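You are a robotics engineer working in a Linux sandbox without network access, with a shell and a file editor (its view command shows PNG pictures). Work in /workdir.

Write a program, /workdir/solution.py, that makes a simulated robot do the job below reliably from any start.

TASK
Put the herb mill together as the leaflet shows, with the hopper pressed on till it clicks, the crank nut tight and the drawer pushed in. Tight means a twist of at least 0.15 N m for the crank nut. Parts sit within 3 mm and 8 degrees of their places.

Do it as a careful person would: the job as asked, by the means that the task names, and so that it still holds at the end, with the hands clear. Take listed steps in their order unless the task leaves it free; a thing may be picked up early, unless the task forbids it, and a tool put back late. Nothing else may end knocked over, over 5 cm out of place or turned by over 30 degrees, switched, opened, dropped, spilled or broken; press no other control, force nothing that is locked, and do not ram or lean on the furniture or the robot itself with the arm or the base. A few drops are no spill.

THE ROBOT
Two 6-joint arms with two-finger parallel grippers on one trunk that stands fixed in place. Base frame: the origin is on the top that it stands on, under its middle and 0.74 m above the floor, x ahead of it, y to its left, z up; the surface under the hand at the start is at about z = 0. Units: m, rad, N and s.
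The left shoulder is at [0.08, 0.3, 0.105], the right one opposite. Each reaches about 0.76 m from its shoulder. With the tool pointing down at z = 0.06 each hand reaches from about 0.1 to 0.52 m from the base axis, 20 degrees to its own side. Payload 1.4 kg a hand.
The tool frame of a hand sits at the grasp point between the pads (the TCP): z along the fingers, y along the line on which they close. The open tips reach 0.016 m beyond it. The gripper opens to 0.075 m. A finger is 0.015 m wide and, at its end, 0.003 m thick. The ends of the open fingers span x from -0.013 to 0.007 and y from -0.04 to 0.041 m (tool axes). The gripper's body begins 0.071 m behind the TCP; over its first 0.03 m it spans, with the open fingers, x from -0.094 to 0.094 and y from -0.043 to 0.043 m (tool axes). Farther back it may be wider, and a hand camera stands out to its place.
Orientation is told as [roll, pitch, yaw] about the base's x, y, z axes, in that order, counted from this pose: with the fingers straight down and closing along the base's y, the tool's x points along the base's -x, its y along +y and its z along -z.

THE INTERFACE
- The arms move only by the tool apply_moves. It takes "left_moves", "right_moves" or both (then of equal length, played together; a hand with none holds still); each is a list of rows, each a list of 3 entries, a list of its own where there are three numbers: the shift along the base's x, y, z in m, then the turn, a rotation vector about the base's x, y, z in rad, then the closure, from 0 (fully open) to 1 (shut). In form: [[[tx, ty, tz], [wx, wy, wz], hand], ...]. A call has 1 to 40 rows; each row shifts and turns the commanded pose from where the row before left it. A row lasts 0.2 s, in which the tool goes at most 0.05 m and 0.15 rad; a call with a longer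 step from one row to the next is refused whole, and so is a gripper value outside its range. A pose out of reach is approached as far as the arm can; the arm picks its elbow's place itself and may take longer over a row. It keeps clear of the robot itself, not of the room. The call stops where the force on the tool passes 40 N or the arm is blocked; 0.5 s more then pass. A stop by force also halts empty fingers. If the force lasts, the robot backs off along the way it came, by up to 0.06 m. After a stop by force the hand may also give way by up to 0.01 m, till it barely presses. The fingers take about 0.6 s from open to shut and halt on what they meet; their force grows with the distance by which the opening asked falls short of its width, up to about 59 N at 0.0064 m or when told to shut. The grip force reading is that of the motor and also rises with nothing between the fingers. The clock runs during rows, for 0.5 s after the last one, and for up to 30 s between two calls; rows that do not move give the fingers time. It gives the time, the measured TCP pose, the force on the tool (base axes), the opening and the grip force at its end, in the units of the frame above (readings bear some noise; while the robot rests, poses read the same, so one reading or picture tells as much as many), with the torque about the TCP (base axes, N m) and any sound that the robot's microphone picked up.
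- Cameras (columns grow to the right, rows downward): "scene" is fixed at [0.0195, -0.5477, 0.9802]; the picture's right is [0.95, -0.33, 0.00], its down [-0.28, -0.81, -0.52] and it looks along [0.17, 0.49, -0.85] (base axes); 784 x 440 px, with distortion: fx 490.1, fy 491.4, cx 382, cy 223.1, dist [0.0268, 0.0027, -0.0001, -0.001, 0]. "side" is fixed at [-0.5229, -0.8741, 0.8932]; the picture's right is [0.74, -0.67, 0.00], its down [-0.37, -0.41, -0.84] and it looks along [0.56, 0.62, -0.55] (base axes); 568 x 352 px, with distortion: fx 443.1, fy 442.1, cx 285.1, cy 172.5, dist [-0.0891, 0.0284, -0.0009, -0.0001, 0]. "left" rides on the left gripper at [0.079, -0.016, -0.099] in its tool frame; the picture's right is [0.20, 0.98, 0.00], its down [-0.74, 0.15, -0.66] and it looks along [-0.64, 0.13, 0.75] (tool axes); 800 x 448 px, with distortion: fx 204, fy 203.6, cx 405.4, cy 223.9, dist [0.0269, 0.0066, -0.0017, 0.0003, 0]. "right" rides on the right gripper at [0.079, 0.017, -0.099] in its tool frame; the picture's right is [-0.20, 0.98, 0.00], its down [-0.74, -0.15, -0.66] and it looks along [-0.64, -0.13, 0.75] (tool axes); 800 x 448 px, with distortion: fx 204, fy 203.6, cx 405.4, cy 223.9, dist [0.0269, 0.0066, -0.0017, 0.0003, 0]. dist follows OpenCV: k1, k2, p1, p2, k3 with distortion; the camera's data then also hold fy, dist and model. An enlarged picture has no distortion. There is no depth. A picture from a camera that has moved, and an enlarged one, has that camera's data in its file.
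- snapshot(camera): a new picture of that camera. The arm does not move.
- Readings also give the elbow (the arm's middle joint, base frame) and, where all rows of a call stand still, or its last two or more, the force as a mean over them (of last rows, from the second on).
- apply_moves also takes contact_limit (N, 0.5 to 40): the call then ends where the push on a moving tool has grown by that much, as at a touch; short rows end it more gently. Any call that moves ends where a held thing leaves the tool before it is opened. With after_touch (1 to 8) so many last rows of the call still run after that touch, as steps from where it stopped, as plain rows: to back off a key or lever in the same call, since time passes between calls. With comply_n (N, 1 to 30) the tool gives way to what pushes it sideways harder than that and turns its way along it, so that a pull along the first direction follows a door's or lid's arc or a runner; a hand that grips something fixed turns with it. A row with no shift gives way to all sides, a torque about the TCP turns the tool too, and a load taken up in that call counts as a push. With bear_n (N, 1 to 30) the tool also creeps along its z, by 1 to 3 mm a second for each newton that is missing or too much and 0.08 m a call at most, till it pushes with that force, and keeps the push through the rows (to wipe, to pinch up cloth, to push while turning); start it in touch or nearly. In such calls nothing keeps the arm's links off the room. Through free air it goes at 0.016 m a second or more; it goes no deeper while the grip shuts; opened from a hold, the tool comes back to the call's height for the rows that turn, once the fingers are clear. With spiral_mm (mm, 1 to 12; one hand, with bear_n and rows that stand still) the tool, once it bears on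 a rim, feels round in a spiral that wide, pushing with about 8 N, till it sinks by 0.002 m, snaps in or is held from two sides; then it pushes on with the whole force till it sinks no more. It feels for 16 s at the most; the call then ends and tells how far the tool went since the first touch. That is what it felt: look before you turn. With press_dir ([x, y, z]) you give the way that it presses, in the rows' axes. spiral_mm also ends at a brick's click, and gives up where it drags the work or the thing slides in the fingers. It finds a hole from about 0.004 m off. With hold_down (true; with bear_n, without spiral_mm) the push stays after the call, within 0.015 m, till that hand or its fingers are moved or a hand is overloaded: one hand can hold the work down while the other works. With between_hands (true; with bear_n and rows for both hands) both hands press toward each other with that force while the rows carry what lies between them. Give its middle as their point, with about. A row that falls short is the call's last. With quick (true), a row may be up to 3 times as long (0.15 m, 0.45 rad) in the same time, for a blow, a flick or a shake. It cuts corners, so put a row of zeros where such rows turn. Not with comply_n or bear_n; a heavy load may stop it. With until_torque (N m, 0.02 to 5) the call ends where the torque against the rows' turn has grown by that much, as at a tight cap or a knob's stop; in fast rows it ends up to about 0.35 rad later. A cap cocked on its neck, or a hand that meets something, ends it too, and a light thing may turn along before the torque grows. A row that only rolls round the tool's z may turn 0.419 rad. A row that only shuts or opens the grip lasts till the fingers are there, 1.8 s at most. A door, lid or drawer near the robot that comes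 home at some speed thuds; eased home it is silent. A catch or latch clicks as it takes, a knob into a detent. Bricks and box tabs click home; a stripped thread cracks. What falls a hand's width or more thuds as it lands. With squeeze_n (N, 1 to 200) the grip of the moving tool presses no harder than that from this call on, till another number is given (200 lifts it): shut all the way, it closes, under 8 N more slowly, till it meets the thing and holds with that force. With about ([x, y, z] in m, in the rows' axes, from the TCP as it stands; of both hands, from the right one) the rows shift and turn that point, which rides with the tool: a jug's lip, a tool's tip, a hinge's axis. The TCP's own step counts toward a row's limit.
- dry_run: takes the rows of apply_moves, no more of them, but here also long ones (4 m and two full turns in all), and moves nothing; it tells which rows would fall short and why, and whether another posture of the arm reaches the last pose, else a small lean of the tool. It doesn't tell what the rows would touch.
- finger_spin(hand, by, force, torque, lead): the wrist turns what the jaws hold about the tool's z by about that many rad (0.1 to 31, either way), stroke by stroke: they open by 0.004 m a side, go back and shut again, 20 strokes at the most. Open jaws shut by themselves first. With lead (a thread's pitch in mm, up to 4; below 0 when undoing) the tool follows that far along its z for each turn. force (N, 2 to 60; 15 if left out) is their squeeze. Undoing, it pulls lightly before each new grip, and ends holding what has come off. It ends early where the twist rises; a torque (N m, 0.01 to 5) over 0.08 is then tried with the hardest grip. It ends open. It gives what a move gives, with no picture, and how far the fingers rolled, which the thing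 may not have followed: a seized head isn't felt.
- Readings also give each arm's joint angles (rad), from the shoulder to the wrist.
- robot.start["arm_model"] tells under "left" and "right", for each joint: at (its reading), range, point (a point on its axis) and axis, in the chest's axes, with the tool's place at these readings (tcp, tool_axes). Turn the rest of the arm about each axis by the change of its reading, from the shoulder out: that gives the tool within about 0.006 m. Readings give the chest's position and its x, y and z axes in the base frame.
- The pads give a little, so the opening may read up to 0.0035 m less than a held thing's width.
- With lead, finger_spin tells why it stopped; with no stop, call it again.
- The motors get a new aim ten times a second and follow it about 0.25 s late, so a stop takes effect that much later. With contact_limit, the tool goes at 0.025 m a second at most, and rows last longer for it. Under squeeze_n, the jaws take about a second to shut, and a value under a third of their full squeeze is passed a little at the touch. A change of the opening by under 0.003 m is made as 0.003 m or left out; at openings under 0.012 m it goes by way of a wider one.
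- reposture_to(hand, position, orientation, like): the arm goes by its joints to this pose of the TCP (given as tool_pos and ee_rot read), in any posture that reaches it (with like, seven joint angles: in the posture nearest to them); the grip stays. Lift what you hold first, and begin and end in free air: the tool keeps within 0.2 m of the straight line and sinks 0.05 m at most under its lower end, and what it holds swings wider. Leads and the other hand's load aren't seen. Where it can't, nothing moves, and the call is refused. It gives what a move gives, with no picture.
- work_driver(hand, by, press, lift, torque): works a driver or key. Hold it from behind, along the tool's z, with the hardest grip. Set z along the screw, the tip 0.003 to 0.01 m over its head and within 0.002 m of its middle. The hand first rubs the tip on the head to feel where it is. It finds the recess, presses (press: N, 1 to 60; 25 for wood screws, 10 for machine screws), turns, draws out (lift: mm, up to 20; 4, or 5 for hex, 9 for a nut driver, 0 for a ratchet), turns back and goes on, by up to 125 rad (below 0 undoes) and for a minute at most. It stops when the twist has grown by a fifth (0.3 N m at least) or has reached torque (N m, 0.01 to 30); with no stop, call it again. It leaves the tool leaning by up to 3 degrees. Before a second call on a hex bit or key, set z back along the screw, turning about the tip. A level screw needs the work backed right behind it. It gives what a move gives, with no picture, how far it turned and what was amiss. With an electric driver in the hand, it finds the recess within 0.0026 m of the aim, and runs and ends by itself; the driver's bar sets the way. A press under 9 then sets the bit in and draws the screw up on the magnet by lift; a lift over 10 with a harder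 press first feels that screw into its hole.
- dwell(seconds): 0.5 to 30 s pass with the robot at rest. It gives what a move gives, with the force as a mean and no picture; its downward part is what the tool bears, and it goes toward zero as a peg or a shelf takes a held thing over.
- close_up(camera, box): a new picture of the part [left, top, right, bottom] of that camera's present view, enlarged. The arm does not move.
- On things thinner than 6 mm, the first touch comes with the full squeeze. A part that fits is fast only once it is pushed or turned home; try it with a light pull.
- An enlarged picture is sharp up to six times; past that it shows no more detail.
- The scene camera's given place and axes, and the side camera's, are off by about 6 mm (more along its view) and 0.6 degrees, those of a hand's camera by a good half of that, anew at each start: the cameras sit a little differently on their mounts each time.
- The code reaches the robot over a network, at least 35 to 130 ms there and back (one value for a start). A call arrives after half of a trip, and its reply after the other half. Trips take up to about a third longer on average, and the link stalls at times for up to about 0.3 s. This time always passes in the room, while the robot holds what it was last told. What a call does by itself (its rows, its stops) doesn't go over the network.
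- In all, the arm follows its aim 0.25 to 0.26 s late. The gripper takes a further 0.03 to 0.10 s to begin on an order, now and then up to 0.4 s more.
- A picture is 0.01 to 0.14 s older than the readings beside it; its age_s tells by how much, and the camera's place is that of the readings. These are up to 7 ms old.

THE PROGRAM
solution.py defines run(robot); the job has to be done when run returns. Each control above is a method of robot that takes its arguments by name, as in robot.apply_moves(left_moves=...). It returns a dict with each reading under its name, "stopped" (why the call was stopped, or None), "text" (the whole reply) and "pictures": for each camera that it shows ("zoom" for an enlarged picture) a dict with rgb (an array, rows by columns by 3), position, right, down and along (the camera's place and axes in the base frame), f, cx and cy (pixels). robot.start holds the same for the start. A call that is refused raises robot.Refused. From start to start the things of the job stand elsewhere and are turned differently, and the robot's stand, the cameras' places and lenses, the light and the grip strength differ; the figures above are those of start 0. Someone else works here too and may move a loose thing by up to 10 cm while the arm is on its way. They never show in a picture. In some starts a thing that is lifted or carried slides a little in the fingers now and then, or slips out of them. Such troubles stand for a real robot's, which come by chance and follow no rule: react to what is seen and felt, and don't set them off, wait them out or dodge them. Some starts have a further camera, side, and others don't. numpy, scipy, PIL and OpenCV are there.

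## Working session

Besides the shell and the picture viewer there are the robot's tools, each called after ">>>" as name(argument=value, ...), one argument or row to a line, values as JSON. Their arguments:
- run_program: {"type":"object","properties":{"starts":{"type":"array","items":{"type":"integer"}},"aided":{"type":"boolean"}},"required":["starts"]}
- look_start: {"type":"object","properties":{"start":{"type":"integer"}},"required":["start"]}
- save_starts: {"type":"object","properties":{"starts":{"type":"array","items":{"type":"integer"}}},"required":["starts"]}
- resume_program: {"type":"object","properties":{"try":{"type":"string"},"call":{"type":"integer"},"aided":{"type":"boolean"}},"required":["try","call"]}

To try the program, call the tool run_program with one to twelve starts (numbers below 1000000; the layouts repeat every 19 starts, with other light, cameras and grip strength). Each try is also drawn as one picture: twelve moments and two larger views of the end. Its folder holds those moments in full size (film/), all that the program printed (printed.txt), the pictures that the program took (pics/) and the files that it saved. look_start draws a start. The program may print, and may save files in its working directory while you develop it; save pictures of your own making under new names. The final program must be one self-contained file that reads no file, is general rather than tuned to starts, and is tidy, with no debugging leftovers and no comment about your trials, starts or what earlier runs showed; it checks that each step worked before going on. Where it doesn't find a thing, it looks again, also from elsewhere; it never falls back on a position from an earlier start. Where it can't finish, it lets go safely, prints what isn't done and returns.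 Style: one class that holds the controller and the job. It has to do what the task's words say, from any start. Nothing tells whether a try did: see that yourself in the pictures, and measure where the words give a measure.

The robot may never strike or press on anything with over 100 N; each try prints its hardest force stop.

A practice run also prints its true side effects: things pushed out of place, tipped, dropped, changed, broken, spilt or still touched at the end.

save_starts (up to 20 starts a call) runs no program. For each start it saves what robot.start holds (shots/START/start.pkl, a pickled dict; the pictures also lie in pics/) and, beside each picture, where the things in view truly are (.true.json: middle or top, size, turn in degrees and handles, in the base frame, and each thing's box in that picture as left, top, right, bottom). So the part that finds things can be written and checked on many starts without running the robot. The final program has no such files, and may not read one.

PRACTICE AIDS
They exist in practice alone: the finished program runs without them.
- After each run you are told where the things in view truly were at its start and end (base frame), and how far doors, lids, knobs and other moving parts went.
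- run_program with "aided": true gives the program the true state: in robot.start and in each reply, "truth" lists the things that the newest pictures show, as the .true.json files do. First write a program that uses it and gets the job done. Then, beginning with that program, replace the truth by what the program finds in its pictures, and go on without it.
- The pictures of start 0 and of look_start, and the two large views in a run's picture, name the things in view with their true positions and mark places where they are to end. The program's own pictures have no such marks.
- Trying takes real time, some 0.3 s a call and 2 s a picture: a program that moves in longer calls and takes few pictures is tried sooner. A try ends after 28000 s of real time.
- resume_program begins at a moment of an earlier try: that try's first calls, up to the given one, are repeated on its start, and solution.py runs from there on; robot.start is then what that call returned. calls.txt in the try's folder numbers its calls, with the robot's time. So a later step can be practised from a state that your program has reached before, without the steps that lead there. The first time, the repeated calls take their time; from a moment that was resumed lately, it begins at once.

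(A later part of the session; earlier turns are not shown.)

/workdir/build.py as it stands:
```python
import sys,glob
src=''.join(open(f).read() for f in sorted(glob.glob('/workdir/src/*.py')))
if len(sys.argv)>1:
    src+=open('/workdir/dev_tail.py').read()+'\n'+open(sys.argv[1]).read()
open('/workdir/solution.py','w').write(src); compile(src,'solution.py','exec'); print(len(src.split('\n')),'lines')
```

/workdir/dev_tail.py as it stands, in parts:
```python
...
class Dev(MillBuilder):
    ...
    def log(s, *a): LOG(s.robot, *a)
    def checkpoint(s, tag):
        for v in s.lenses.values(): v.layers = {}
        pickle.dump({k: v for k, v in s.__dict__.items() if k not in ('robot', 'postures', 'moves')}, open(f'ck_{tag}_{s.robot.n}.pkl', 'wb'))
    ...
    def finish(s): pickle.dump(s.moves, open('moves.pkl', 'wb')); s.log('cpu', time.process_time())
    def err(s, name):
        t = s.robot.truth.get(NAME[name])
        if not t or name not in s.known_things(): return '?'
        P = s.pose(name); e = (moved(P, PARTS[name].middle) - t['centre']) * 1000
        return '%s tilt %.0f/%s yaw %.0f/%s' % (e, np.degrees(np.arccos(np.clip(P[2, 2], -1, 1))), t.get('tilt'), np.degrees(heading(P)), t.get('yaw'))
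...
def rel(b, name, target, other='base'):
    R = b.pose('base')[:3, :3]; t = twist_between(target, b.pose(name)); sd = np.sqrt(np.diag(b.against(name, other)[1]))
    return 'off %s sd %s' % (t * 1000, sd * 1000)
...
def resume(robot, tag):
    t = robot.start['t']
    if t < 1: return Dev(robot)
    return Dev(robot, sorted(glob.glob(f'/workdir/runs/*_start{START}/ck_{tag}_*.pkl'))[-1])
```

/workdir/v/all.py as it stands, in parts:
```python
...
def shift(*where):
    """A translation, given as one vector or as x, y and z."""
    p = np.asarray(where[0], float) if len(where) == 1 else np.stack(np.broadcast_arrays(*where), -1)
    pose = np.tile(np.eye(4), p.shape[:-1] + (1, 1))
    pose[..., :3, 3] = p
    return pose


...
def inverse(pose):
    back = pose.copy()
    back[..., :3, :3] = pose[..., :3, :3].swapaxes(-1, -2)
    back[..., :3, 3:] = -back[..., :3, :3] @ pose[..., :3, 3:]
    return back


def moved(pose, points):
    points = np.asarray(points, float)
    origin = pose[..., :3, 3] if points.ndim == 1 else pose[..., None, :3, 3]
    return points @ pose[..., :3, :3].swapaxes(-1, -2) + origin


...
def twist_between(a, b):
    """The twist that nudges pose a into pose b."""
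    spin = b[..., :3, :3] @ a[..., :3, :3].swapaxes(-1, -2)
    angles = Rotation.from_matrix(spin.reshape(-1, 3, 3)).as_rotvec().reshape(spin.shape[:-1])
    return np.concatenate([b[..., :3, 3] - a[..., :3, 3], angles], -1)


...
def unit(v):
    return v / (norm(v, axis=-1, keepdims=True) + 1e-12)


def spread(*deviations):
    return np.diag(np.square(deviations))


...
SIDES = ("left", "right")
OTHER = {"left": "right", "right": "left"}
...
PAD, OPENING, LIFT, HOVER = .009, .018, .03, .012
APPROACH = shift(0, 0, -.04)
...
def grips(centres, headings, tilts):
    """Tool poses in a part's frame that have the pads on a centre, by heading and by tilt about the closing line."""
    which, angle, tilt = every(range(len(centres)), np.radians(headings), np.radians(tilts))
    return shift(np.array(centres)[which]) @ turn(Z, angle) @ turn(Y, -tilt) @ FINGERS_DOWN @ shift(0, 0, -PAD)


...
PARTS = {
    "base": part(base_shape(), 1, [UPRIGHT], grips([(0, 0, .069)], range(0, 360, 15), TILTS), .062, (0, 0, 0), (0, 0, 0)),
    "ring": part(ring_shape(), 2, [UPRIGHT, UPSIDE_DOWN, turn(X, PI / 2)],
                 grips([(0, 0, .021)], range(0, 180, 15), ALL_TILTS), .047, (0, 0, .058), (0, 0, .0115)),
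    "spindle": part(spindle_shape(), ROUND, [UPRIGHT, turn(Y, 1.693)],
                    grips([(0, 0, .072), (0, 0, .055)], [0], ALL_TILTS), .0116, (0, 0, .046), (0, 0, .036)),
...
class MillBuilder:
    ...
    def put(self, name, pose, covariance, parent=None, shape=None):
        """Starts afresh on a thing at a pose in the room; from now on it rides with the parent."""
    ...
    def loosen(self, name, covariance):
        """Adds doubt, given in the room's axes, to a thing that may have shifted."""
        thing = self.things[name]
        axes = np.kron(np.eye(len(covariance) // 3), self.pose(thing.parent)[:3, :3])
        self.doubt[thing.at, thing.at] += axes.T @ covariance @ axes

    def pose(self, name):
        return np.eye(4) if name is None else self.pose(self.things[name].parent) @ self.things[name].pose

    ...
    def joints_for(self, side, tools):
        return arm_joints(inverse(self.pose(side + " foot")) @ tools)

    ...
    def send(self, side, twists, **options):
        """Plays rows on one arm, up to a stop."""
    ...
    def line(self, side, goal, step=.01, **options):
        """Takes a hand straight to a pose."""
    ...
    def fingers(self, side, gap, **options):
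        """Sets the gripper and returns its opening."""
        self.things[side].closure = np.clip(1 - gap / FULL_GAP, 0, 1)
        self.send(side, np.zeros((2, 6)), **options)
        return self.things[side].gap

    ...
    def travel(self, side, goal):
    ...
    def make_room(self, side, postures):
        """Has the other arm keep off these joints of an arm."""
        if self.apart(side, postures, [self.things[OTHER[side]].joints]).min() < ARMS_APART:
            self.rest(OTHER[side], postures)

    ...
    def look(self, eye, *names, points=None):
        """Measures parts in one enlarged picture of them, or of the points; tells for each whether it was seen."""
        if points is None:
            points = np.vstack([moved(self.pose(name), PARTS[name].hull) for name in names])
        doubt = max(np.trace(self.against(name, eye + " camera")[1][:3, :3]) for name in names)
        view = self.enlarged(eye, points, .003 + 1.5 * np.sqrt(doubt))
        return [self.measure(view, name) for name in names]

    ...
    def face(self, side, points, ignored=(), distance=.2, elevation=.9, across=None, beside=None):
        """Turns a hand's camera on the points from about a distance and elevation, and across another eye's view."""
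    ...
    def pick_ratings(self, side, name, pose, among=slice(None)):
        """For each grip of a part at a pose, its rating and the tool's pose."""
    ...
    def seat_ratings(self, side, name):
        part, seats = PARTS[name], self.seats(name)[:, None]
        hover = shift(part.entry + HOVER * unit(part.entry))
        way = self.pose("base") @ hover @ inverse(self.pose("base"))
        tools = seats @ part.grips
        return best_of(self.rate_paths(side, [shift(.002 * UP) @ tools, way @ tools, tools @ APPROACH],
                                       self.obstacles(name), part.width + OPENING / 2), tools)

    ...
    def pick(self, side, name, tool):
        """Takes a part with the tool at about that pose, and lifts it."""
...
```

View /workdir/v/a.png

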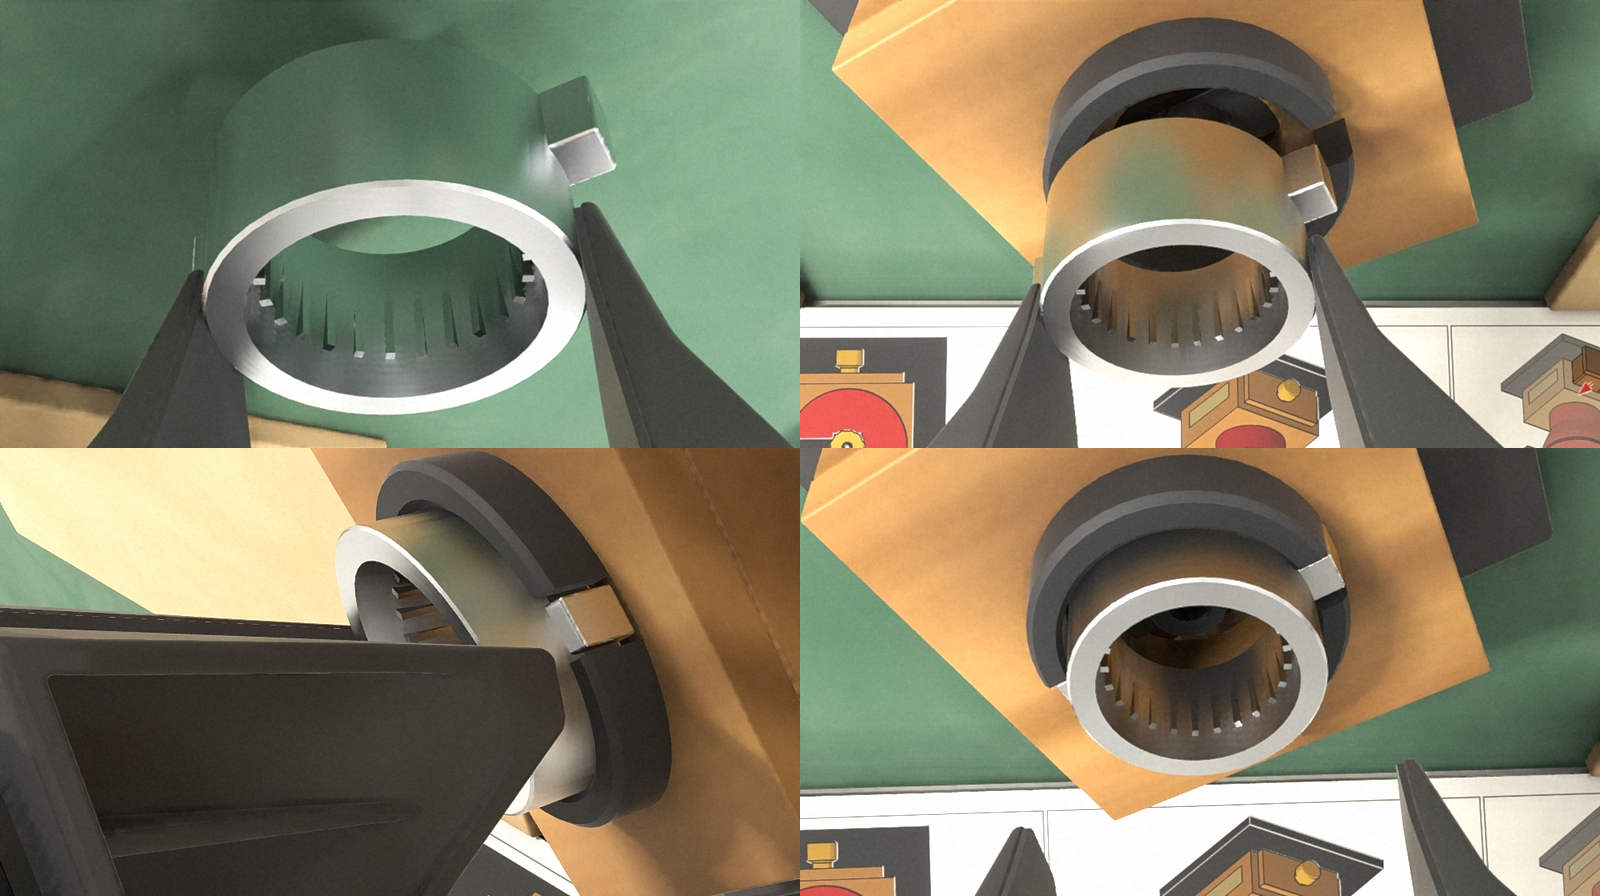

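```bash
cd /workdir; cat > exp/seat.py <<'E'
GATES={'ring':[(.0115,'base',.0007)],'spindle':[(.036,'base',.003),(.02,'base',.0015),(.008,'base',.0007)],
 'hopper':[(.101,'spindle',.005),(.063,'spindle',.002),(.0375,'spindle',.002),(.024,'base',.002),(.0115,'base',.0007)],
 'bush':[(.062,'spindle',.0015),(.048,'spindle',.001),(.0365,'spindle',.0007),(.0075,'hopper',.0007)],
 'lid':[(.0465,'spindle',.0015),(.0325,'spindle',.001),(.021,'spindle',.0007),(.0055,'spindle',.001)],
 'crank':[(.0255,'spindle',.0007),(.0115,'spindle',.0005)],'nut':[(.0135,'spindle',.0005)]}
def plan(b,name):
    opts=[]
    for side in SIDES:
        p,pt=b.pick_ratings(side,name,b.pose(name)); q,qt=b.seat_ratings(side,name); i=(p*q).argmax(); opts.append((p[i]*q[i],side,pt[i],qt[i],i))
    r,side,pt,qt,i=max(opts,key=lambda o:o[0]); g=PARTS[name].grips[i]; b.log('PLAN',name,r,side,'tilt',np.degrees(np.arctan2(-g[2,0],-g[2,2])))
    return side,pt,inverse(b.pose('base')@PARTS[name].seat)@qt@inverse(g)
def spin(b): return 'spindle tip %s'%(moved(inverse(b.pose('base'))@b.pose('spindle'),(0,0,.113))*1000)
def seat(b,side,name,like,last=-.002):
    part,other=PARTS[name],OTHER[side]; mouth=.038*(name=='hopper')
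    def target(h,guide):
        T=b.pose('base')@shift(h*unit(part.entry))@part.seat@like
        if guide=='base': return T
        p=moved(inverse(b.pose(guide))@T,(0,0,mouth)); p[2]=0
        if name=='hopper': p*=max(0,1-.002/(norm(p)+1e-9))
        return shift(-b.pose(guide)[:3,:3]@p)@T
    def tool(h,guide): return target(h,guide)@inverse(b.things[name].pose)
    e=norm(part.entry); path=b.joints_for(side,np.array([tool(e+HOVER,'base'),tool(0,'base')]))
    b.make_room(side,path); b.travel(side,path[0])
    pts=np.vstack([moved(target(h,'base'),part.hull) for h in (0,e+HOVER)])
    ok=b.face(other,pts,[name,*b.fitted,'base'],distance=.17,elevation=.45,across=b.pose(side+' camera')[:3,3],beside=path); b.log('watcher',ok)
    def both(h,guide,tag):
        names=[guide,name] if name in('ring','spindle','hopper') or guide=='hopper' else [guide,name]
        pts=np.vstack([moved(target(k,guide),part.hull) for k in (h-.012,h)])
        if name=='spindle': names=['base','ring',name]
        if name=='hopper' and guide=='spindle': pts=np.vstack([pts,moved(b.pose('spindle'),PARTS['spindle'].hull)])
        for eye in (side,other): b.look(eye,*names,points=pts)
        b.log(tag,'%.1f'%(h*1000),rel(b,name,target(h,guide),guide),spin(b) if 'spindle' in b.fitted else '')
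        return twist_between(target(h,guide),b.pose(name))
    def wobble():
        if 'spindle' in b.fitted: b.loosen('spindle',spread(.0002,.0002,.0001,*[.004 if 'bush' in b.fitted else .025]*2,.0001))
    b.loosen(name,spread(*[.001]*3,*[.02]*3))
    both(e+HOVER,GATES[name][0][1],'HOVER')
    for h,guide,tol in GATES[name]:
        for attempt in range(3):
            for k in range(4):
                b.line(side,tool(h+.003,guide),pace=.4,free=h==e); wobble() if h<e else 0
                if norm(both(h+.003,guide,'LINEUP')[:2])<tol: break
            b.line(side,tool(h-.005,guide),pace=.3,free=False); wobble()
            if both(h-.005,guide,'PUSHED')[2]<.003: break
            r=b.send(side,np.zeros((3,6)),bear_n=6,spiral_mm=3,press_dir=[0,0,-1]); b.log('SPIRAL',r['stopped'],r[side+'_ft_force']); b.things[side].aim=b.things[side].reading; wobble()
            if both(h-.005,guide,'SPIRALLED')[2]<.003: break
    if last is None: return
    b.line(side,tool(last,'base'),pace=.3,free=False); wobble(); both(0,'base' if name in('ring','spindle','hopper') else 'hopper','DOWN')
    b.fingers(side,part.width+OPENING/2); b.put(name,b.pose(name),spread(*[.001]*2,.002,*[.07 if name=='spindle' else .02]*2,.001),'base'); b.fitted.append(name)
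    b.line(side,b.pose(side)@APPROACH)
    for eye in (side,other): b.look(eye,'base',name)
    b.log('END',name,rel(b,name,target(0,'base')),b.err(name),b.err('base'),spin(b))
    b.checkpoint(name)
E
cat exp/seat.py - > exp/e3.py <<'E'
def run(robot):
    b=resume(robot,'ring'); b.fitted=['ring']
    try:
        for name in ('spindle','hopper'):
            side,pt,like=plan(b,name); b.pick(side,name,pt); b.log('gap',b.things[side].gap*1000,b.err(name)); b.checkpoint('held'+name)
            seat(b,side,name,like)
    finally: b.finish()
E
python3 build.py exp/e3.py; cat > lg.sh <<'E'
#!/bin/bash
# lg.sh RUN_K [regex to keep] [from] [to]
d=runs/${1%_*}_start${1#*_}; awk -v a=${3:-0} -v b=${4:-99999} '$1>=a && $1<=b' $d/log.txt | grep -E "${2:-.}" | sed "s/{.pace.: 0\.[0-9]*}//; s/{.pace.: 0\.[0-9]*, /{/; s/  */ /g; s/\[ /[/g; s/ \]/]/g" | cut -c1-${W:-190}
E
chmod +x lg.sh
```

```text
1613 lines
```

>>> resume_program(
  try="014_start0",
  call=108,
  aided=true,
)

```text
start 0: the program crashed; ended at 201 s after 3 calls; force stops 0; side effects: none; picture: runs/015_start0/film.png
truly, at the start (base frame, m): mill base middle [0.356, -0.025, 0.035], turned -60.0 degrees; ring burr middle [0.2, 0.041, 0.012], turned -126.0 degrees; burr spindle middle [0.13, 0.167, 0.056], turned 5.0 degrees; bearing bush middle [0.327, -0.212, 0.018], turned -63.0 degrees; hopper lid middle [0.378, -0.376, 0.019], turned 75.0 degrees; mill crank middle [0.145, -0.132, 0.017], turned 58.0 degrees; mill drawer middle [0.37, 0.364, 0.027], turned 150.0 degrees; mill hopper middle [0.253, 0.221, 0.038], turned -71.0 degrees; crank nut middle [0.293, -0.415, 0.015], turned -161.0 degrees; parts board middle [0.316, 0.277, 0.009], turned -90.0 degrees; parts board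 middle [0.318, -0.303, 0.004], turned -90.0 degrees; leaflet middle [0.578, -0.012, 0.133], turned -90.0 degrees
truly, at the end (base frame, m): mill base middle [0.356, -0.025, 0.035], turned -60.0 degrees; ring burr middle [0.366, -0.019, 0.07], turned 120.0 degrees; burr spindle middle [0.13, 0.167, 0.056], turned 5.0 degrees; bearing bush middle [0.327, -0.212, 0.018], turned -63.0 degrees; hopper lid middle [0.378, -0.376, 0.019], turned 75.0 degrees; mill crank middle [0.145, -0.132, 0.017], turned 58.0 degrees; mill drawer middle [0.37, 0.364, 0.027], turned 150.0 degrees; mill hopper middle [0.253, 0.221, 0.038], turned -71.0 degrees; crank nut middle [0.293, -0.415, 0.015], turned -161.0 degrees; parts board middle [0.316, 0.277, 0.009], turned -90.0 degrees; parts board middle [0.318, -0.303, 0.004], turned -90.0 degrees; leaflet middle [0.578, -0.012, 0.133], turned -90.0 degrees
Traceback (most recent call last):
  File "solution.py", line 1610, in run
    side,pt,like=plan(b,name); b.pick(side,name,pt); b.log('gap',b.things[side].gap*1000,b.err(name)); b.checkpoint('held'+name)
                               ~~~~~~^^^^^^^^^^^^^^
  File "solution.py", line 1458, in pick
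    self.travel(side, self.joints_for(side, tool @ APPROACH))
    ~~~~~~~~~~~^^^^^^^^^^^^^^^^^^^^^^^^^^^^^^^^^^^^^^^^^^^^^^
  File "solution.py", line 1190, in travel
    raise Setback(f"the {side} arm finds no clear way")
<run_path>.Setback: the left arm finds no clear way
```

```bash
cd /workdir; ls; wc -l src/*
```

```text
__pycache__
arm0.pkl
arm0.py
arm10.pkl
arm8.pkl
build.py
core.py
dev_tail.py
ed.py
exp
lg.sh
lib.py
m_arm.py
m_arm2.py
m_arm3.py
m_base.py
m_parts.py
mock.py
mont.py
off.py
ov.py
pics
room.py
runs
shapes0.py
shapes1.py
shots
solution.py
src
start0
t_fingers.py
t_lag.py
t_lay.py
t_match.py
t_ortho.py
t_plan.py
t_scan.py
t_sweep.py
v
vis.py
  186 src/a_geometry.py
  278 src/b_shapes.py
  265 src/c_vision.py
  110 src/d_search.py
   61 src/e_parts.py
  120 src/f_state.py
  187 src/g_motion.py
  208 src/h_looking.py
   53 src/i_handling.py
 1468 total
```

```bash
cd /workdir; cat src/a_*; cat src/b_*
```

```text
"""Puts the herb mill together with two soft, imprecise arms.

Every thing is a small model whose edges are matched in the hand cameras' pictures. One Kalman filter
turns those matches into the things' poses and into a calibration of both arms. Each part is then picked,
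lined up over its seat under the eyes of both cameras, let down and checked, in the leaflet's order.

Poses are 4 x 4 matrices, and a twist is a shift and a rotation vector about a pose's own origin.
Most helpers take stacks of either. Units are metres and radians.
"""
from types import SimpleNamespace as Record

import cv2
import numpy as np
from numpy.linalg import norm
from scipy.linalg import block_diag
from scipy.spatial.distance import cdist
from scipy.spatial.transform import Rotation

PI = np.pi
X, Y, Z = 0, 1, 2
UP = np.array([0., 0., 1.])


# ---------------------------------------------------------------- poses

def shift(*where):
    """A translation, given as one vector or as x, y and z."""
    p = np.asarray(where[0], float) if len(where) == 1 else np.stack(np.broadcast_arrays(*where), -1)
    pose = np.tile(np.eye(4), p.shape[:-1] + (1, 1))
    pose[..., :3, 3] = p
    return pose


def turn(axis, angle):
    """A rotation about the X, Y or Z axis."""
    pose = np.tile(np.eye(4), np.shape(angle) + (1, 1))
    i, j = (axis + 1) % 3, (axis + 2) % 3
    pose[..., i, i] = pose[..., j, j] = np.cos(angle)
    pose[..., j, i] = np.sin(angle)
    pose[..., i, j] = -np.sin(angle)
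    return pose


def inverse(pose):
    back = pose.copy()
    back[..., :3, :3] = pose[..., :3, :3].swapaxes(-1, -2)
    back[..., :3, 3:] = -back[..., :3, :3] @ pose[..., :3, 3:]
    return back


def moved(pose, points):
    points = np.asarray(points, float)
    origin = pose[..., :3, 3] if points.ndim == 1 else pose[..., None, :3, 3]
    return points @ pose[..., :3, :3].swapaxes(-1, -2) + origin


def nudged(pose, twist):
    twist = np.asarray(twist, float)
    out = shift(pose[..., :3, 3] + twist[..., :3])
    spin = Rotation.from_rotvec(twist[..., 3:].reshape(-1, 3)).as_matrix()
    out[..., :3, :3] = spin.reshape(twist.shape[:-1] + (3, 3)) @ pose[..., :3, :3]
    return out


def twist_between(a, b):
    """The twist that nudges pose a into pose b."""
    spin = b[..., :3, :3] @ a[..., :3, :3].swapaxes(-1, -2)
    angles = Rotation.from_matrix(spin.reshape(-1, 3, 3)).as_rotvec().reshape(spin.shape[:-1])
    return np.concatenate([b[..., :3, 3] - a[..., :3, 3], angles], -1)


def lever(arm):
    """The matrix that carries a twist over to a point that lies further on by the vector arm."""
    matrix = np.eye(6)
    matrix[:3, 3:] = np.cross(arm, np.eye(3))
    return matrix


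def unit(v):
    return v / (norm(v, axis=-1, keepdims=True) + 1e-12)


def spread(*deviations):
    return np.diag(np.square(deviations))


def pose_from(position, axes):
    pose = shift(position)
    pose[:3, :3] = Rotation.from_matrix(axes).as_matrix()
    return pose


def heading(pose):
    return np.arctan2(pose[..., 1, 0], pose[..., 0, 0])


def wrapped(angle, period=2 * PI):
    return (angle + period / 2) % period - period / 2


def every(*choices):
    """All combinations of the choices, one flat array for each."""
    return [grid.ravel() for grid in np.meshgrid(*choices, indexing="ij")]


def best_of(ratings, poses):
    """The best rating along the first axis, and the pose that has it."""
    return ratings.max(0), poses[ratings.argmax(0), np.arange(ratings.shape[1])]


def thinned(count, most):
    return np.linspace(0, count - 1, min(count, most)).astype(int)


# ---------------------------------------------------------------- the arm

SIDES = ("left", "right")
OTHER = {"left": "right", "right": "left"}
FEET = {"left": shift(.06, .3, 0), "right": shift(.06, -.3, 0)}
SHOULDER = np.array([.02, 0, .1052])
UPPER_ARM, FOREARM, ELBOW_CRANK, WRIST = .264, .245, .06, .0739
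WRIST_TO_TCP = np.array([.044, 0, .1664])
JOINT_AXES = (Z, Y, Y, Y, X, Z)
JOINT_RANGE = np.array([[-2.5, -1.536, .5, -1.536, -1.536, -2.06], [2.5, 2.06, 3.054, 1.536, 1.536, 2.06]])
FINGERS_DOWN = turn(Y, PI)
FULL_GAP = .075
LAG, LOAD_LAG = np.array([.007, .019, .015, .015, .014, .013]), np.array([0, .07, .06, 0, 0, 0])
BACKLASH = np.array([-.003, -.001, -.001, -.002, -.004, -.0035])
DRIFT = .004


def arm_frames(joints):
    """The frames of the six joints and of the tool, from the arm's foot."""
    links = ([0, 0, 0], SHOULDER, [0, 0, UPPER_ARM], [-ELBOW_CRANK, 0, FOREARM], [0, 0, WRIST], [0, 0, 0])
    frames = [np.eye(4)]
    for i, link in enumerate(links):
        frames.append(frames[-1] @ shift(link) @ turn(JOINT_AXES[i], joints[..., i]))
    return frames[1:] + [frames[-1] @ shift(WRIST_TO_TCP)]


def arm_joints(tool):
    """The joints for a tool pose. Out of reach, the elbow comes out below its range."""
    wrist = moved(tool, -WRIST_TO_TCP)
    swing = np.arctan2(wrist[..., Y], wrist[..., X])
    axes = turn(Z, -swing) @ tool
    pitch = np.arctan2(axes[..., X, Z], axes[..., Z, Z]) % (2 * PI)
    out = np.hypot(wrist[..., X], wrist[..., Y]) - SHOULDER[X] - WRIST * np.sin(pitch)
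    up = wrist[..., Z] - SHOULDER[Z] - WRIST * np.cos(pitch)
    fore = np.hypot(FOREARM, ELBOW_CRANK)
    cosine = (out ** 2 + up ** 2 - UPPER_ARM ** 2 - fore ** 2) / (2 * UPPER_ARM * fore)
    bend = np.arccos(np.clip(cosine, -1, 1))
    shoulder = np.arctan2(out, up) - np.arctan2(fore * np.sin(bend), UPPER_ARM + fore * np.cos(bend))
    elbow = bend + np.arctan2(ELBOW_CRANK, FOREARM)
    return np.stack([swing, shoulder, elbow, pitch - shoulder - elbow, -np.arcsin(np.clip(axes[..., Y, Z], -1, 1)),
                     np.arctan2(axes[..., Y, X], axes[..., Y, Y])], -1)


def joint_room(joints):
    return np.minimum(joints - JOINT_RANGE[0], JOINT_RANGE[1] - joints).min(-1)


def joint_twists(frames):
    """The tool's twist for a turn of each joint, as columns."""
    axes = np.array([frame[:3, axis] for frame, axis in zip(frames, JOINT_AXES)])
    arms = np.array([frames[-1][:3, 3] - frame[:3, 3] for frame in frames[:6]])
    return np.vstack([np.cross(axes, arms).T, axes.T])


def overhang(joints):
    """How far the hand hangs out beyond each joint, about its mean; the links sag in proportion."""
    pitch = np.cumsum(joints[..., 1:4], -1)
    links = np.sin(pitch) * [UPPER_ARM, FOREARM, .15] - [.08, .22, .04]
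    out = np.zeros(joints.shape)
    out[..., 1:4] = np.cumsum(links[..., ::-1], -1)[..., ::-1]
    return out


def rows_between(a, b, pace):
    """Twists that take the tool from joints a to joints b, each within that share of a row's limits."""
    def steps(count):
        poses = arm_frames(np.linspace(a, b, count + 1))[-1]
        return twist_between(poses[:-1], poses[1:])

    rough = steps(6)
    longest = max(norm(rough[:, :3], axis=1).max() / .05, norm(rough[:, 3:], axis=1).max() / .15)
    return steps(int(6 * longest / pace) + 1)

# ---------------------------------------------------------------- shapes

# Paints, each a range of redness, log(r / g), and of blueness, log(r b / g / g).
ANY, GREEN, GREY, BOARD, WOOD, RED, BRASS = range(7)
PAINTS = np.array([[-99, 99, -99, 99], [-.9, -.13, -1.2, -.15], [-.13, .13, -.2, .2], [.08, .3, -.32, -.05],
                   [.24, .8, -.47, .05], [.4, 99, .15, 99], [-.13, 1.2, -99, -.48]], np.float32)


def solid(faces=(), paint=ANY, points=(), tangents=(), cones=(), boxes=(), lathes=()):
    """A shape: painted triangles, points along its edges, cones that give outlines, and bodies to keep off."""
    faces = np.reshape(faces, (-1, 3, 3))
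    return Record(faces=faces, paints=np.broadcast_to(paint, len(faces)).astype(int),
                  points=np.reshape(points, (-1, 3)), tangents=np.reshape(tangents, (-1, 3)),
                  cones=list(cones), boxes=list(boxes), lathes=list(lathes))


def joined(*shapes):
    stack = {key: np.concatenate([vars(s)[key] for s in shapes]) for key in ("faces", "paints", "points", "tangents")}
    lists = {key: [item for s in shapes for item in vars(s)[key]] for key in ("cones", "boxes", "lathes")}
    return Record(**stack, **lists)


def placed(pose, shape):
    return solid(moved(pose, shape.faces.reshape(-1, 3)), shape.paints, moved(pose, shape.points),
                 shape.tangents @ pose[:3, :3].T,
                 *[[(pose @ own, size) for own, size in items] for items in (shape.cones, shape.boxes, shape.lathes)])


def wire(corners, step):
    """Visible edges along a chain of corners."""
    corners = np.array(corners, float)
    pieces = []
    for a, b in zip(corners, corners[1:]):
        n = max(1, round(norm(b - a) / step))
        pieces.append(solid(points=a + np.outer((np.arange(n) + .5) / n, b - a), tangents=np.tile(unit(b - a), (n, 1))))
    return joined(*pieces)


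def loft(loops, paint):
    """The skin over a stack of four-cornered loops."""
    loops = np.array(loops, float)
    quads = [loops[0], loops[-1]] + [np.array([a[i - 1], a[i], b[i], b[i - 1]])
                                     for a, b in zip(loops, loops[1:]) for i in range(4)]
    return solid([quad[[0, i, i + 1]] for quad in quads for i in (1, 2)], paint)


def block(low, high, paint, step=None):
    """A box; with a step, its twelve edges are visible."""
    (x0, y0, z0), (x1, y1, z1) = low, high
    loops = [[(x0, y0, z), (x1, y0, z), (x1, y1, z), (x0, y1, z)] for z in (z0, z1)]
    edges = [wire(chain, step) for chain in [loop + loop[:1] for loop in loops] + list(zip(*loops))] if step else []
    return joined(loft(loops, paint), *edges, solid(boxes=[(shift(np.add(low, high) / 2), np.subtract(high, low) / 2)]))


def lathe(profile, paint, step, smooth=(), arc=(0, 2 * PI)):
    """A turned body from (radius, height) corners, with one paint or one for each stretch between them.

    Every corner makes a visible circle, but for those listed as smooth.
    """
    profile = np.array(profile, float)
    span = arc[1] - arc[0]
    around = np.linspace(*arc, int((14 + 450 * profile[:, 0].max()) * span / 2 / PI) + 2)

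    def circle(radius, height, angles):
        return np.c_[radius * np.cos(angles), radius * np.sin(angles), np.full(len(angles), height)]

    pieces = [solid(lathes=[(np.eye(4), profile)])]
    for i, (radius, height) in enumerate(profile):
        if radius > 0 and i not in smooth:
            n = max(12, int(radius * span / step))
            angles = arc[0] + (np.arange(n) + .5) / n * span
            pieces.append(solid(points=circle(radius, height, angles), tangents=circle(1, 0, angles + PI / 2)))
    for low, high, colour in zip(profile, profile[1:], np.broadcast_to(paint, len(profile) - 1)):
        p, q = circle(*low, around), circle(*high, around)
        faces = [np.stack(corners, 1) for corners, radius in (((p[:-1], p[1:], q[1:]), low[0]),
                                                              ((p[:-1], q[:-1], q[1:]), high[0])) if radius > 0]
        count = round((high[1] - low[1]) / step)
        pieces.append(solid(np.concatenate(faces), colour, cones=[(np.eye(4), (*low, *high, count))] * int(count > 0)))
        if span < 2 * PI:
            pieces += [wire([p[end], q[end]], step) for end in (0, -1)]
    return joined(*pieces)


def distance_to(shape, points):
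    """The distance of points from the shape's surface; inside a box it is negative."""
    nearest = np.full(len(points), np.inf)
    for pose, half in shape.boxes:
        beyond = np.abs(moved(inverse(pose), points)) - half
        nearest = np.minimum(nearest, norm(np.maximum(beyond, 0), axis=1) + np.minimum(beyond.max(1), 0))
    for pose, profile in shape.lathes:
        local = moved(inverse(pose), points)
        r, z = np.hypot(local[:, :1], local[:, 1:2]) - profile[:-1, 0], local[:, 2:] - profile[:-1, 1]
        dr, dz = np.diff(profile, axis=0).T
        along = np.clip((r * dr + z * dz) / (dr ** 2 + dz ** 2), 0, 1)
        nearest = np.minimum(nearest, np.hypot(r - along * dr, z - along * dz).min(1))
    return nearest


def reach_of(shape):
    return norm(shape.faces, axis=2).max()


def surface_points(shape, count):
    """Points spread over the shape by area, and their paints."""
    faces = shape.faces
    area = np.cumsum(norm(np.cross(faces[:, 1] - faces[:, 0], faces[:, 2] - faces[:, 0]), axis=1))
    chosen = np.searchsorted(area, (np.arange(count) + .5) / count * area[-1])
    weights = np.random.default_rng(0).dirichlet([1, 1, 1], count)
    return (faces[chosen] * weights[..., None]).sum(1), shape.paints[chosen]


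def outposts(shape, count):
    """A few points that span the shape, each as far as can be from those before."""
    points = np.vstack([shape.faces.reshape(-1, 3), surface_points(shape, 300)[0]])
    away, chosen = norm(points - points.mean(0), axis=1), []
    for _ in range(count):
        chosen.append(points[away.argmax()])
        away = np.minimum(away if len(chosen) > 1 else np.inf, norm(points - chosen[-1], axis=1))
    return np.array(chosen)


# A finger in sections: z, x of its sloping edge, and y of its inner and outer face beyond half the gap.
FINGER = np.array([[.013, -.006, 0, .0023], [-.015, -.032, 0, .0075], [-.033, -.05, .001, .015],
                   [-.051, -.07, .003, .023], [-.061, -.094, .004, .028], [-.073, -.094, .004, .028]])
FINGER_TIP, FINGER_BACK = FINGER[0, 0], .007
PALM = block([-.097, -.049, -.097], [.008, .049, -.073], ANY)


def finger_shapes(gap):
    fingers = []
    for side in (1, -1):
        loops = np.array([[(x, side * (gap / 2 + y), z) for x, y in
                           ((FINGER_BACK, outer), (FINGER_BACK, inner), (edge, inner), (edge, outer))]
                          for z, edge, inner, outer in FINGER])
        chains = [loops[:4, 0], loops[:3, 2], loops[:3, 3], loops[0, :3]]
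        fingers.append(joined(loft(loops, GREY), *[wire(chain, .0015) for chain in chains]))
    return fingers


def hand_balls(gap):
    """Balls (x, y, z, radius) in the tool frame that fill the hand."""
    balls = []
    for z in (.012, .008, .002, -.005, -.013, -.023, -.035, -.049, -.063):
        edge, inner, outer = (np.interp(-z, -FINGER[:, 0], FINGER[:, i]) for i in (1, 2, 3))
        radius = (outer - inner) / 2
        balls += [(x, side * (gap / 2 + inner + radius), z, radius) for side in (1, -1)
                  for x in np.linspace(edge + radius, FINGER_BACK - radius, 3 if z > -.015 else 4)]
    balls += [(x, y, -.085, .018) for x in (-.083, -.058, -.031, -.006) for y in (-.035, 0, .035)]
    balls += [(-.044, 0, -.11, .036), (-.044, 0, -.14, .036), (-.044, 0, -.175, .048)]
    balls += [(.085, 0, -.106, .033), (.05, 0, -.113, .018), (.015, 0, -.119, .016)]
    return np.array(balls)


def ball_faces(centres, radii):
    """Rough skins for balls."""
    corners = np.stack(every(*[(-1.25, 1.25)] * 3), -1)[:, :, None] * np.eye(3)
    return (centres[:, None, None] + radii[:, None, None, None] * corners).reshape(-1, 3, 3)


# Balls that fill the links: the joint whose frame they are in, then x, y, z and radius.
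LINK_BALLS = ([(1, 0, 0, z, .045) for z in (.03, .09, .15, .21, .264)]
              + [(2, -.05, 0, z, .045) for z in (.02, .09, .16)] + [(3, 0, 0, 0, .05)])


def base_shape():
    side, front, top, plate, door, roof, hole, step = .05, -.05, .058, .012, .036, .046, .018, .002
    collar = [(.031, top), (.031, .0688), (.0303, .0695), (.0255, .0695), (.0243, .0683), (.0243, top)]
    slot = .171
    outline = [[(-side, front, top), (side, front, top), (side, side, top), (-side, side, top), (-side, front, top),
                (-side, front, plate), (-door, front, plate), (-door, front, roof), (door, front, roof),
                (door, front, plate), (side, front, plate), (side, front, top)],
               [(side, front, plate), (side, side, plate), (side, side, top)],
               [(side, side, plate), (-side, side, plate), (-side, side, top)],
               [(-side, side, plate), (-side, front, plate)]]
    return joined(block([-.075, -.088, 0], [.075, .062, plate], GREY, 2 * step),
                  block([-side, front, roof], [side, -.025, top], WOOD), block([-side, .025, roof], [side, side, top], WOOD),
                  block([-side, front, roof], [-.025, side, top], WOOD), block([.025, front, roof], [side, side, top], WOOD),
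                  block([-side, front, plate], [-door, side, roof], WOOD), block([door, front, plate], [side, side, roof], WOOD),
                  block([-door, .04, plate], [door, side, roof], WOOD),
                  lathe(collar, GREY, step / 2, (1, 4), (slot, PI - slot)),
                  lathe(collar, GREY, step / 2, (1, 4), (PI + slot, 2 * PI - slot)),
                  lathe([(.037, top), (hole, top), (hole, roof)], WOOD, step / 2, (0,)),
                  lathe([(.008, roof), (.008, .054), (.0045, .054), (.0045, roof)], GREY, step / 2, (0, 3)),
                  *[wire(chain, step) for chain in outline])


def lugs_shape():
    lug = joined(block([.0235, -.0037, 0], [.03, .0037, .0096], ANY, .001), block([.0235, -.0037, .0096], [.03, .0037, .00961], GREY))
    return joined(lug, placed(turn(Z, PI), lug))


def ring_shape():
    wall = [(.0163, 0), (.0235, 0), (.0235, .024), (.0189, .024), (.0163, 0)]
    return joined(lathe(wall, [GREY, ANY, GREY, ANY], .001, (4,)), lugs_shape())


def spindle_shape():
    shaft = [(0, 0), (.004, 0), (.004, .012), (.015, .012), (.0077, .033), (.0058, .033), (.0058, .0875), (0, .0875)]
    thread = [(.003, .099), (.003, .111), (.002, .113), (0, .113)]
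    return joined(lathe(shaft, [ANY, ANY, ANY, ANY, GREY, ANY, GREY], .001),
                  block([-.0036, -.0036, .0875], [.0036, .0036, .099], ANY), lathe(thread, GREY, .0007, (0, 1)))


def hopper_shape():
    wall = [(.0315, 0), (.0335, 0), (.0335, .026), (.045, .0512), (.045, .06), (.0416, .06), (.0416, .0512),
            (.0285, .022), (.0315, .015), (.0315, 0)]
    hub = [(.0132, .038), (.0132, .0467), (.009, .0467), (.009, .038)]
    return joined(lathe(wall, RED, .002, (2, 3, 6, 7, 8, 9)), lathe(hub, RED, .0012, (0, 3)))


def bush_shape():
    wall = [(.0062, 0), (.0083, 0), (.0083, .0075), (.0115, .0075), (.0115, .0187), (.0062, .0187), (.0062, 0)]
    return lathe(wall, [BRASS] * 5 + [ANY], .0007, (6,))


def lid_shape():
    disc = [(.0065, 0), (.0405, 0), (.0405, .0055), (.045, .0055), (.045, .008), (.013, .011), (.013, .021),
            (.0066, .021), (.0065, 0)]
    return lathe(disc, [RED] * 5 + [GREY, GREY, ANY], .0015, (2, 8))


def crank_shape():
    half, top, hole = .0112, .012, .0039
    square = [(hole, hole), (-hole, hole), (-hole, -hole), (hole, -hole), (hole, hole)]
    knob = [(.007, .005), (.01, .016), (.01, .029), (.0065, .034), (0, .034)]
    return joined(block([-half, -half, 0], [half, half, top], GREY, .0012),
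                  *[wire([(x, y, z) for x, y in square], .0006) for z in (0, top)],
                  block([half, -.0075, 0], [.0865, .0075, .005], GREY, .002),
                  placed(shift(.0765, 0, 0), lathe(knob, WOOD, .0012, (0, 1, 2, 3))))


def nut_shape():
    wall = [(.0033, 0), (.009, 0), (.009, .0045), (.0126, .0045), (.0126, .014), (.0033, .014), (.0033, 0)]
    return lathe(wall, [BRASS] * 5 + [ANY], .0007, (6,))


def drawer_shape():
    side, top, back, front, wall, step = .0352, .032, .0565, -.0308, .004, .002
    edges = []
    for x, y, heights in ((side, back, (0, top)), (side - wall, back - wall, (wall, top))):
        edges += [[(-x, front, z), (-x, y, z), (x, y, z), (x, front, z)] for z in heights]
        edges += [[(corner, y, z) for z in heights] for corner in (x, -x)]
    knob = lathe([(.0067, .0387), (.0067, .0447), (.0102, .0447), (.0102, .0567), (0, .0567)], BRASS, step / 2)
    return joined(block([-side, front, 0], [wall - side, back, top], WOOD), block([side - wall, front, 0], [side, back, top], WOOD),
                  block([-side, back - wall, 0], [side, back, top], WOOD), block([-side, front, 0], [side, back, wall], WOOD),
                  block([-.042, -.0387, 0], [.042, front, .0373], WOOD, step),
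                  placed(shift(0, 0, .0188) @ turn(X, PI / 2), knob), *[wire(chain, step) for chain in edges])


BOARD_HALF, BOARD_OFFSET, BOARD_TOP = np.array([.165, .15]), .29, .008
# The left board's holder, the leaflet, the walls and the tub, about the point between the boards.
SURROUNDINGS = joined(block([.068, .188, 0], [.112, .232, .018], ANY),
                      placed(shift(.169, 0, .001) @ turn(Y, .52), block([0, -.21, 0], [.003, .21, .3], ANY)),
                      block([.2, -.21, 0], [.36, .21, .004], ANY), block([.28, -.21, 0], [.32, .21, .19], ANY),
                      block([.37, -1, 0], [1, 1, 1], ANY), block([-1, .57, 0], [1, 1, 1], ANY),
                      block([-.22, -.95, 0], [.15, -.64, .07], ANY))
# The camera's pole and the arms' feet.
STAND = joined(block([-.045, -.045, 0], [.045, .045, 1], ANY),
               *[placed(foot, block([-.04, -half, 0], [.04, half, top], ANY))
                 for foot in FEET.values() for half, top in ((.103, .008), (.04, .05))])


def board_shape(offset):
    x, y = BOARD_HALF
    rim = [(x, y, BOARD_TOP), (-x, y, BOARD_TOP), (-x, -y, BOARD_TOP), (x, -y, BOARD_TOP), (x, y, BOARD_TOP)]
    return placed(shift(0, offset, 0), joined(block([-x, -y, 0], [x, y, BOARD_TOP], BOARD), wire(rim, .006)))


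BENCH = joined(board_shape(BOARD_OFFSET), board_shape(-BOARD_OFFSET), SURROUNDINGS)
BOARD_RIMS = BENCH.points.reshape(2, -1, 3)


def ground_height(points):
    """The height of the bench under points that are given in its frame."""
    return BOARD_TOP * ((np.abs(points[..., X]) < BOARD_HALF[X])
                        & (np.abs(np.abs(points[..., Y]) - BOARD_OFFSET) < BOARD_HALF[Y]))
```

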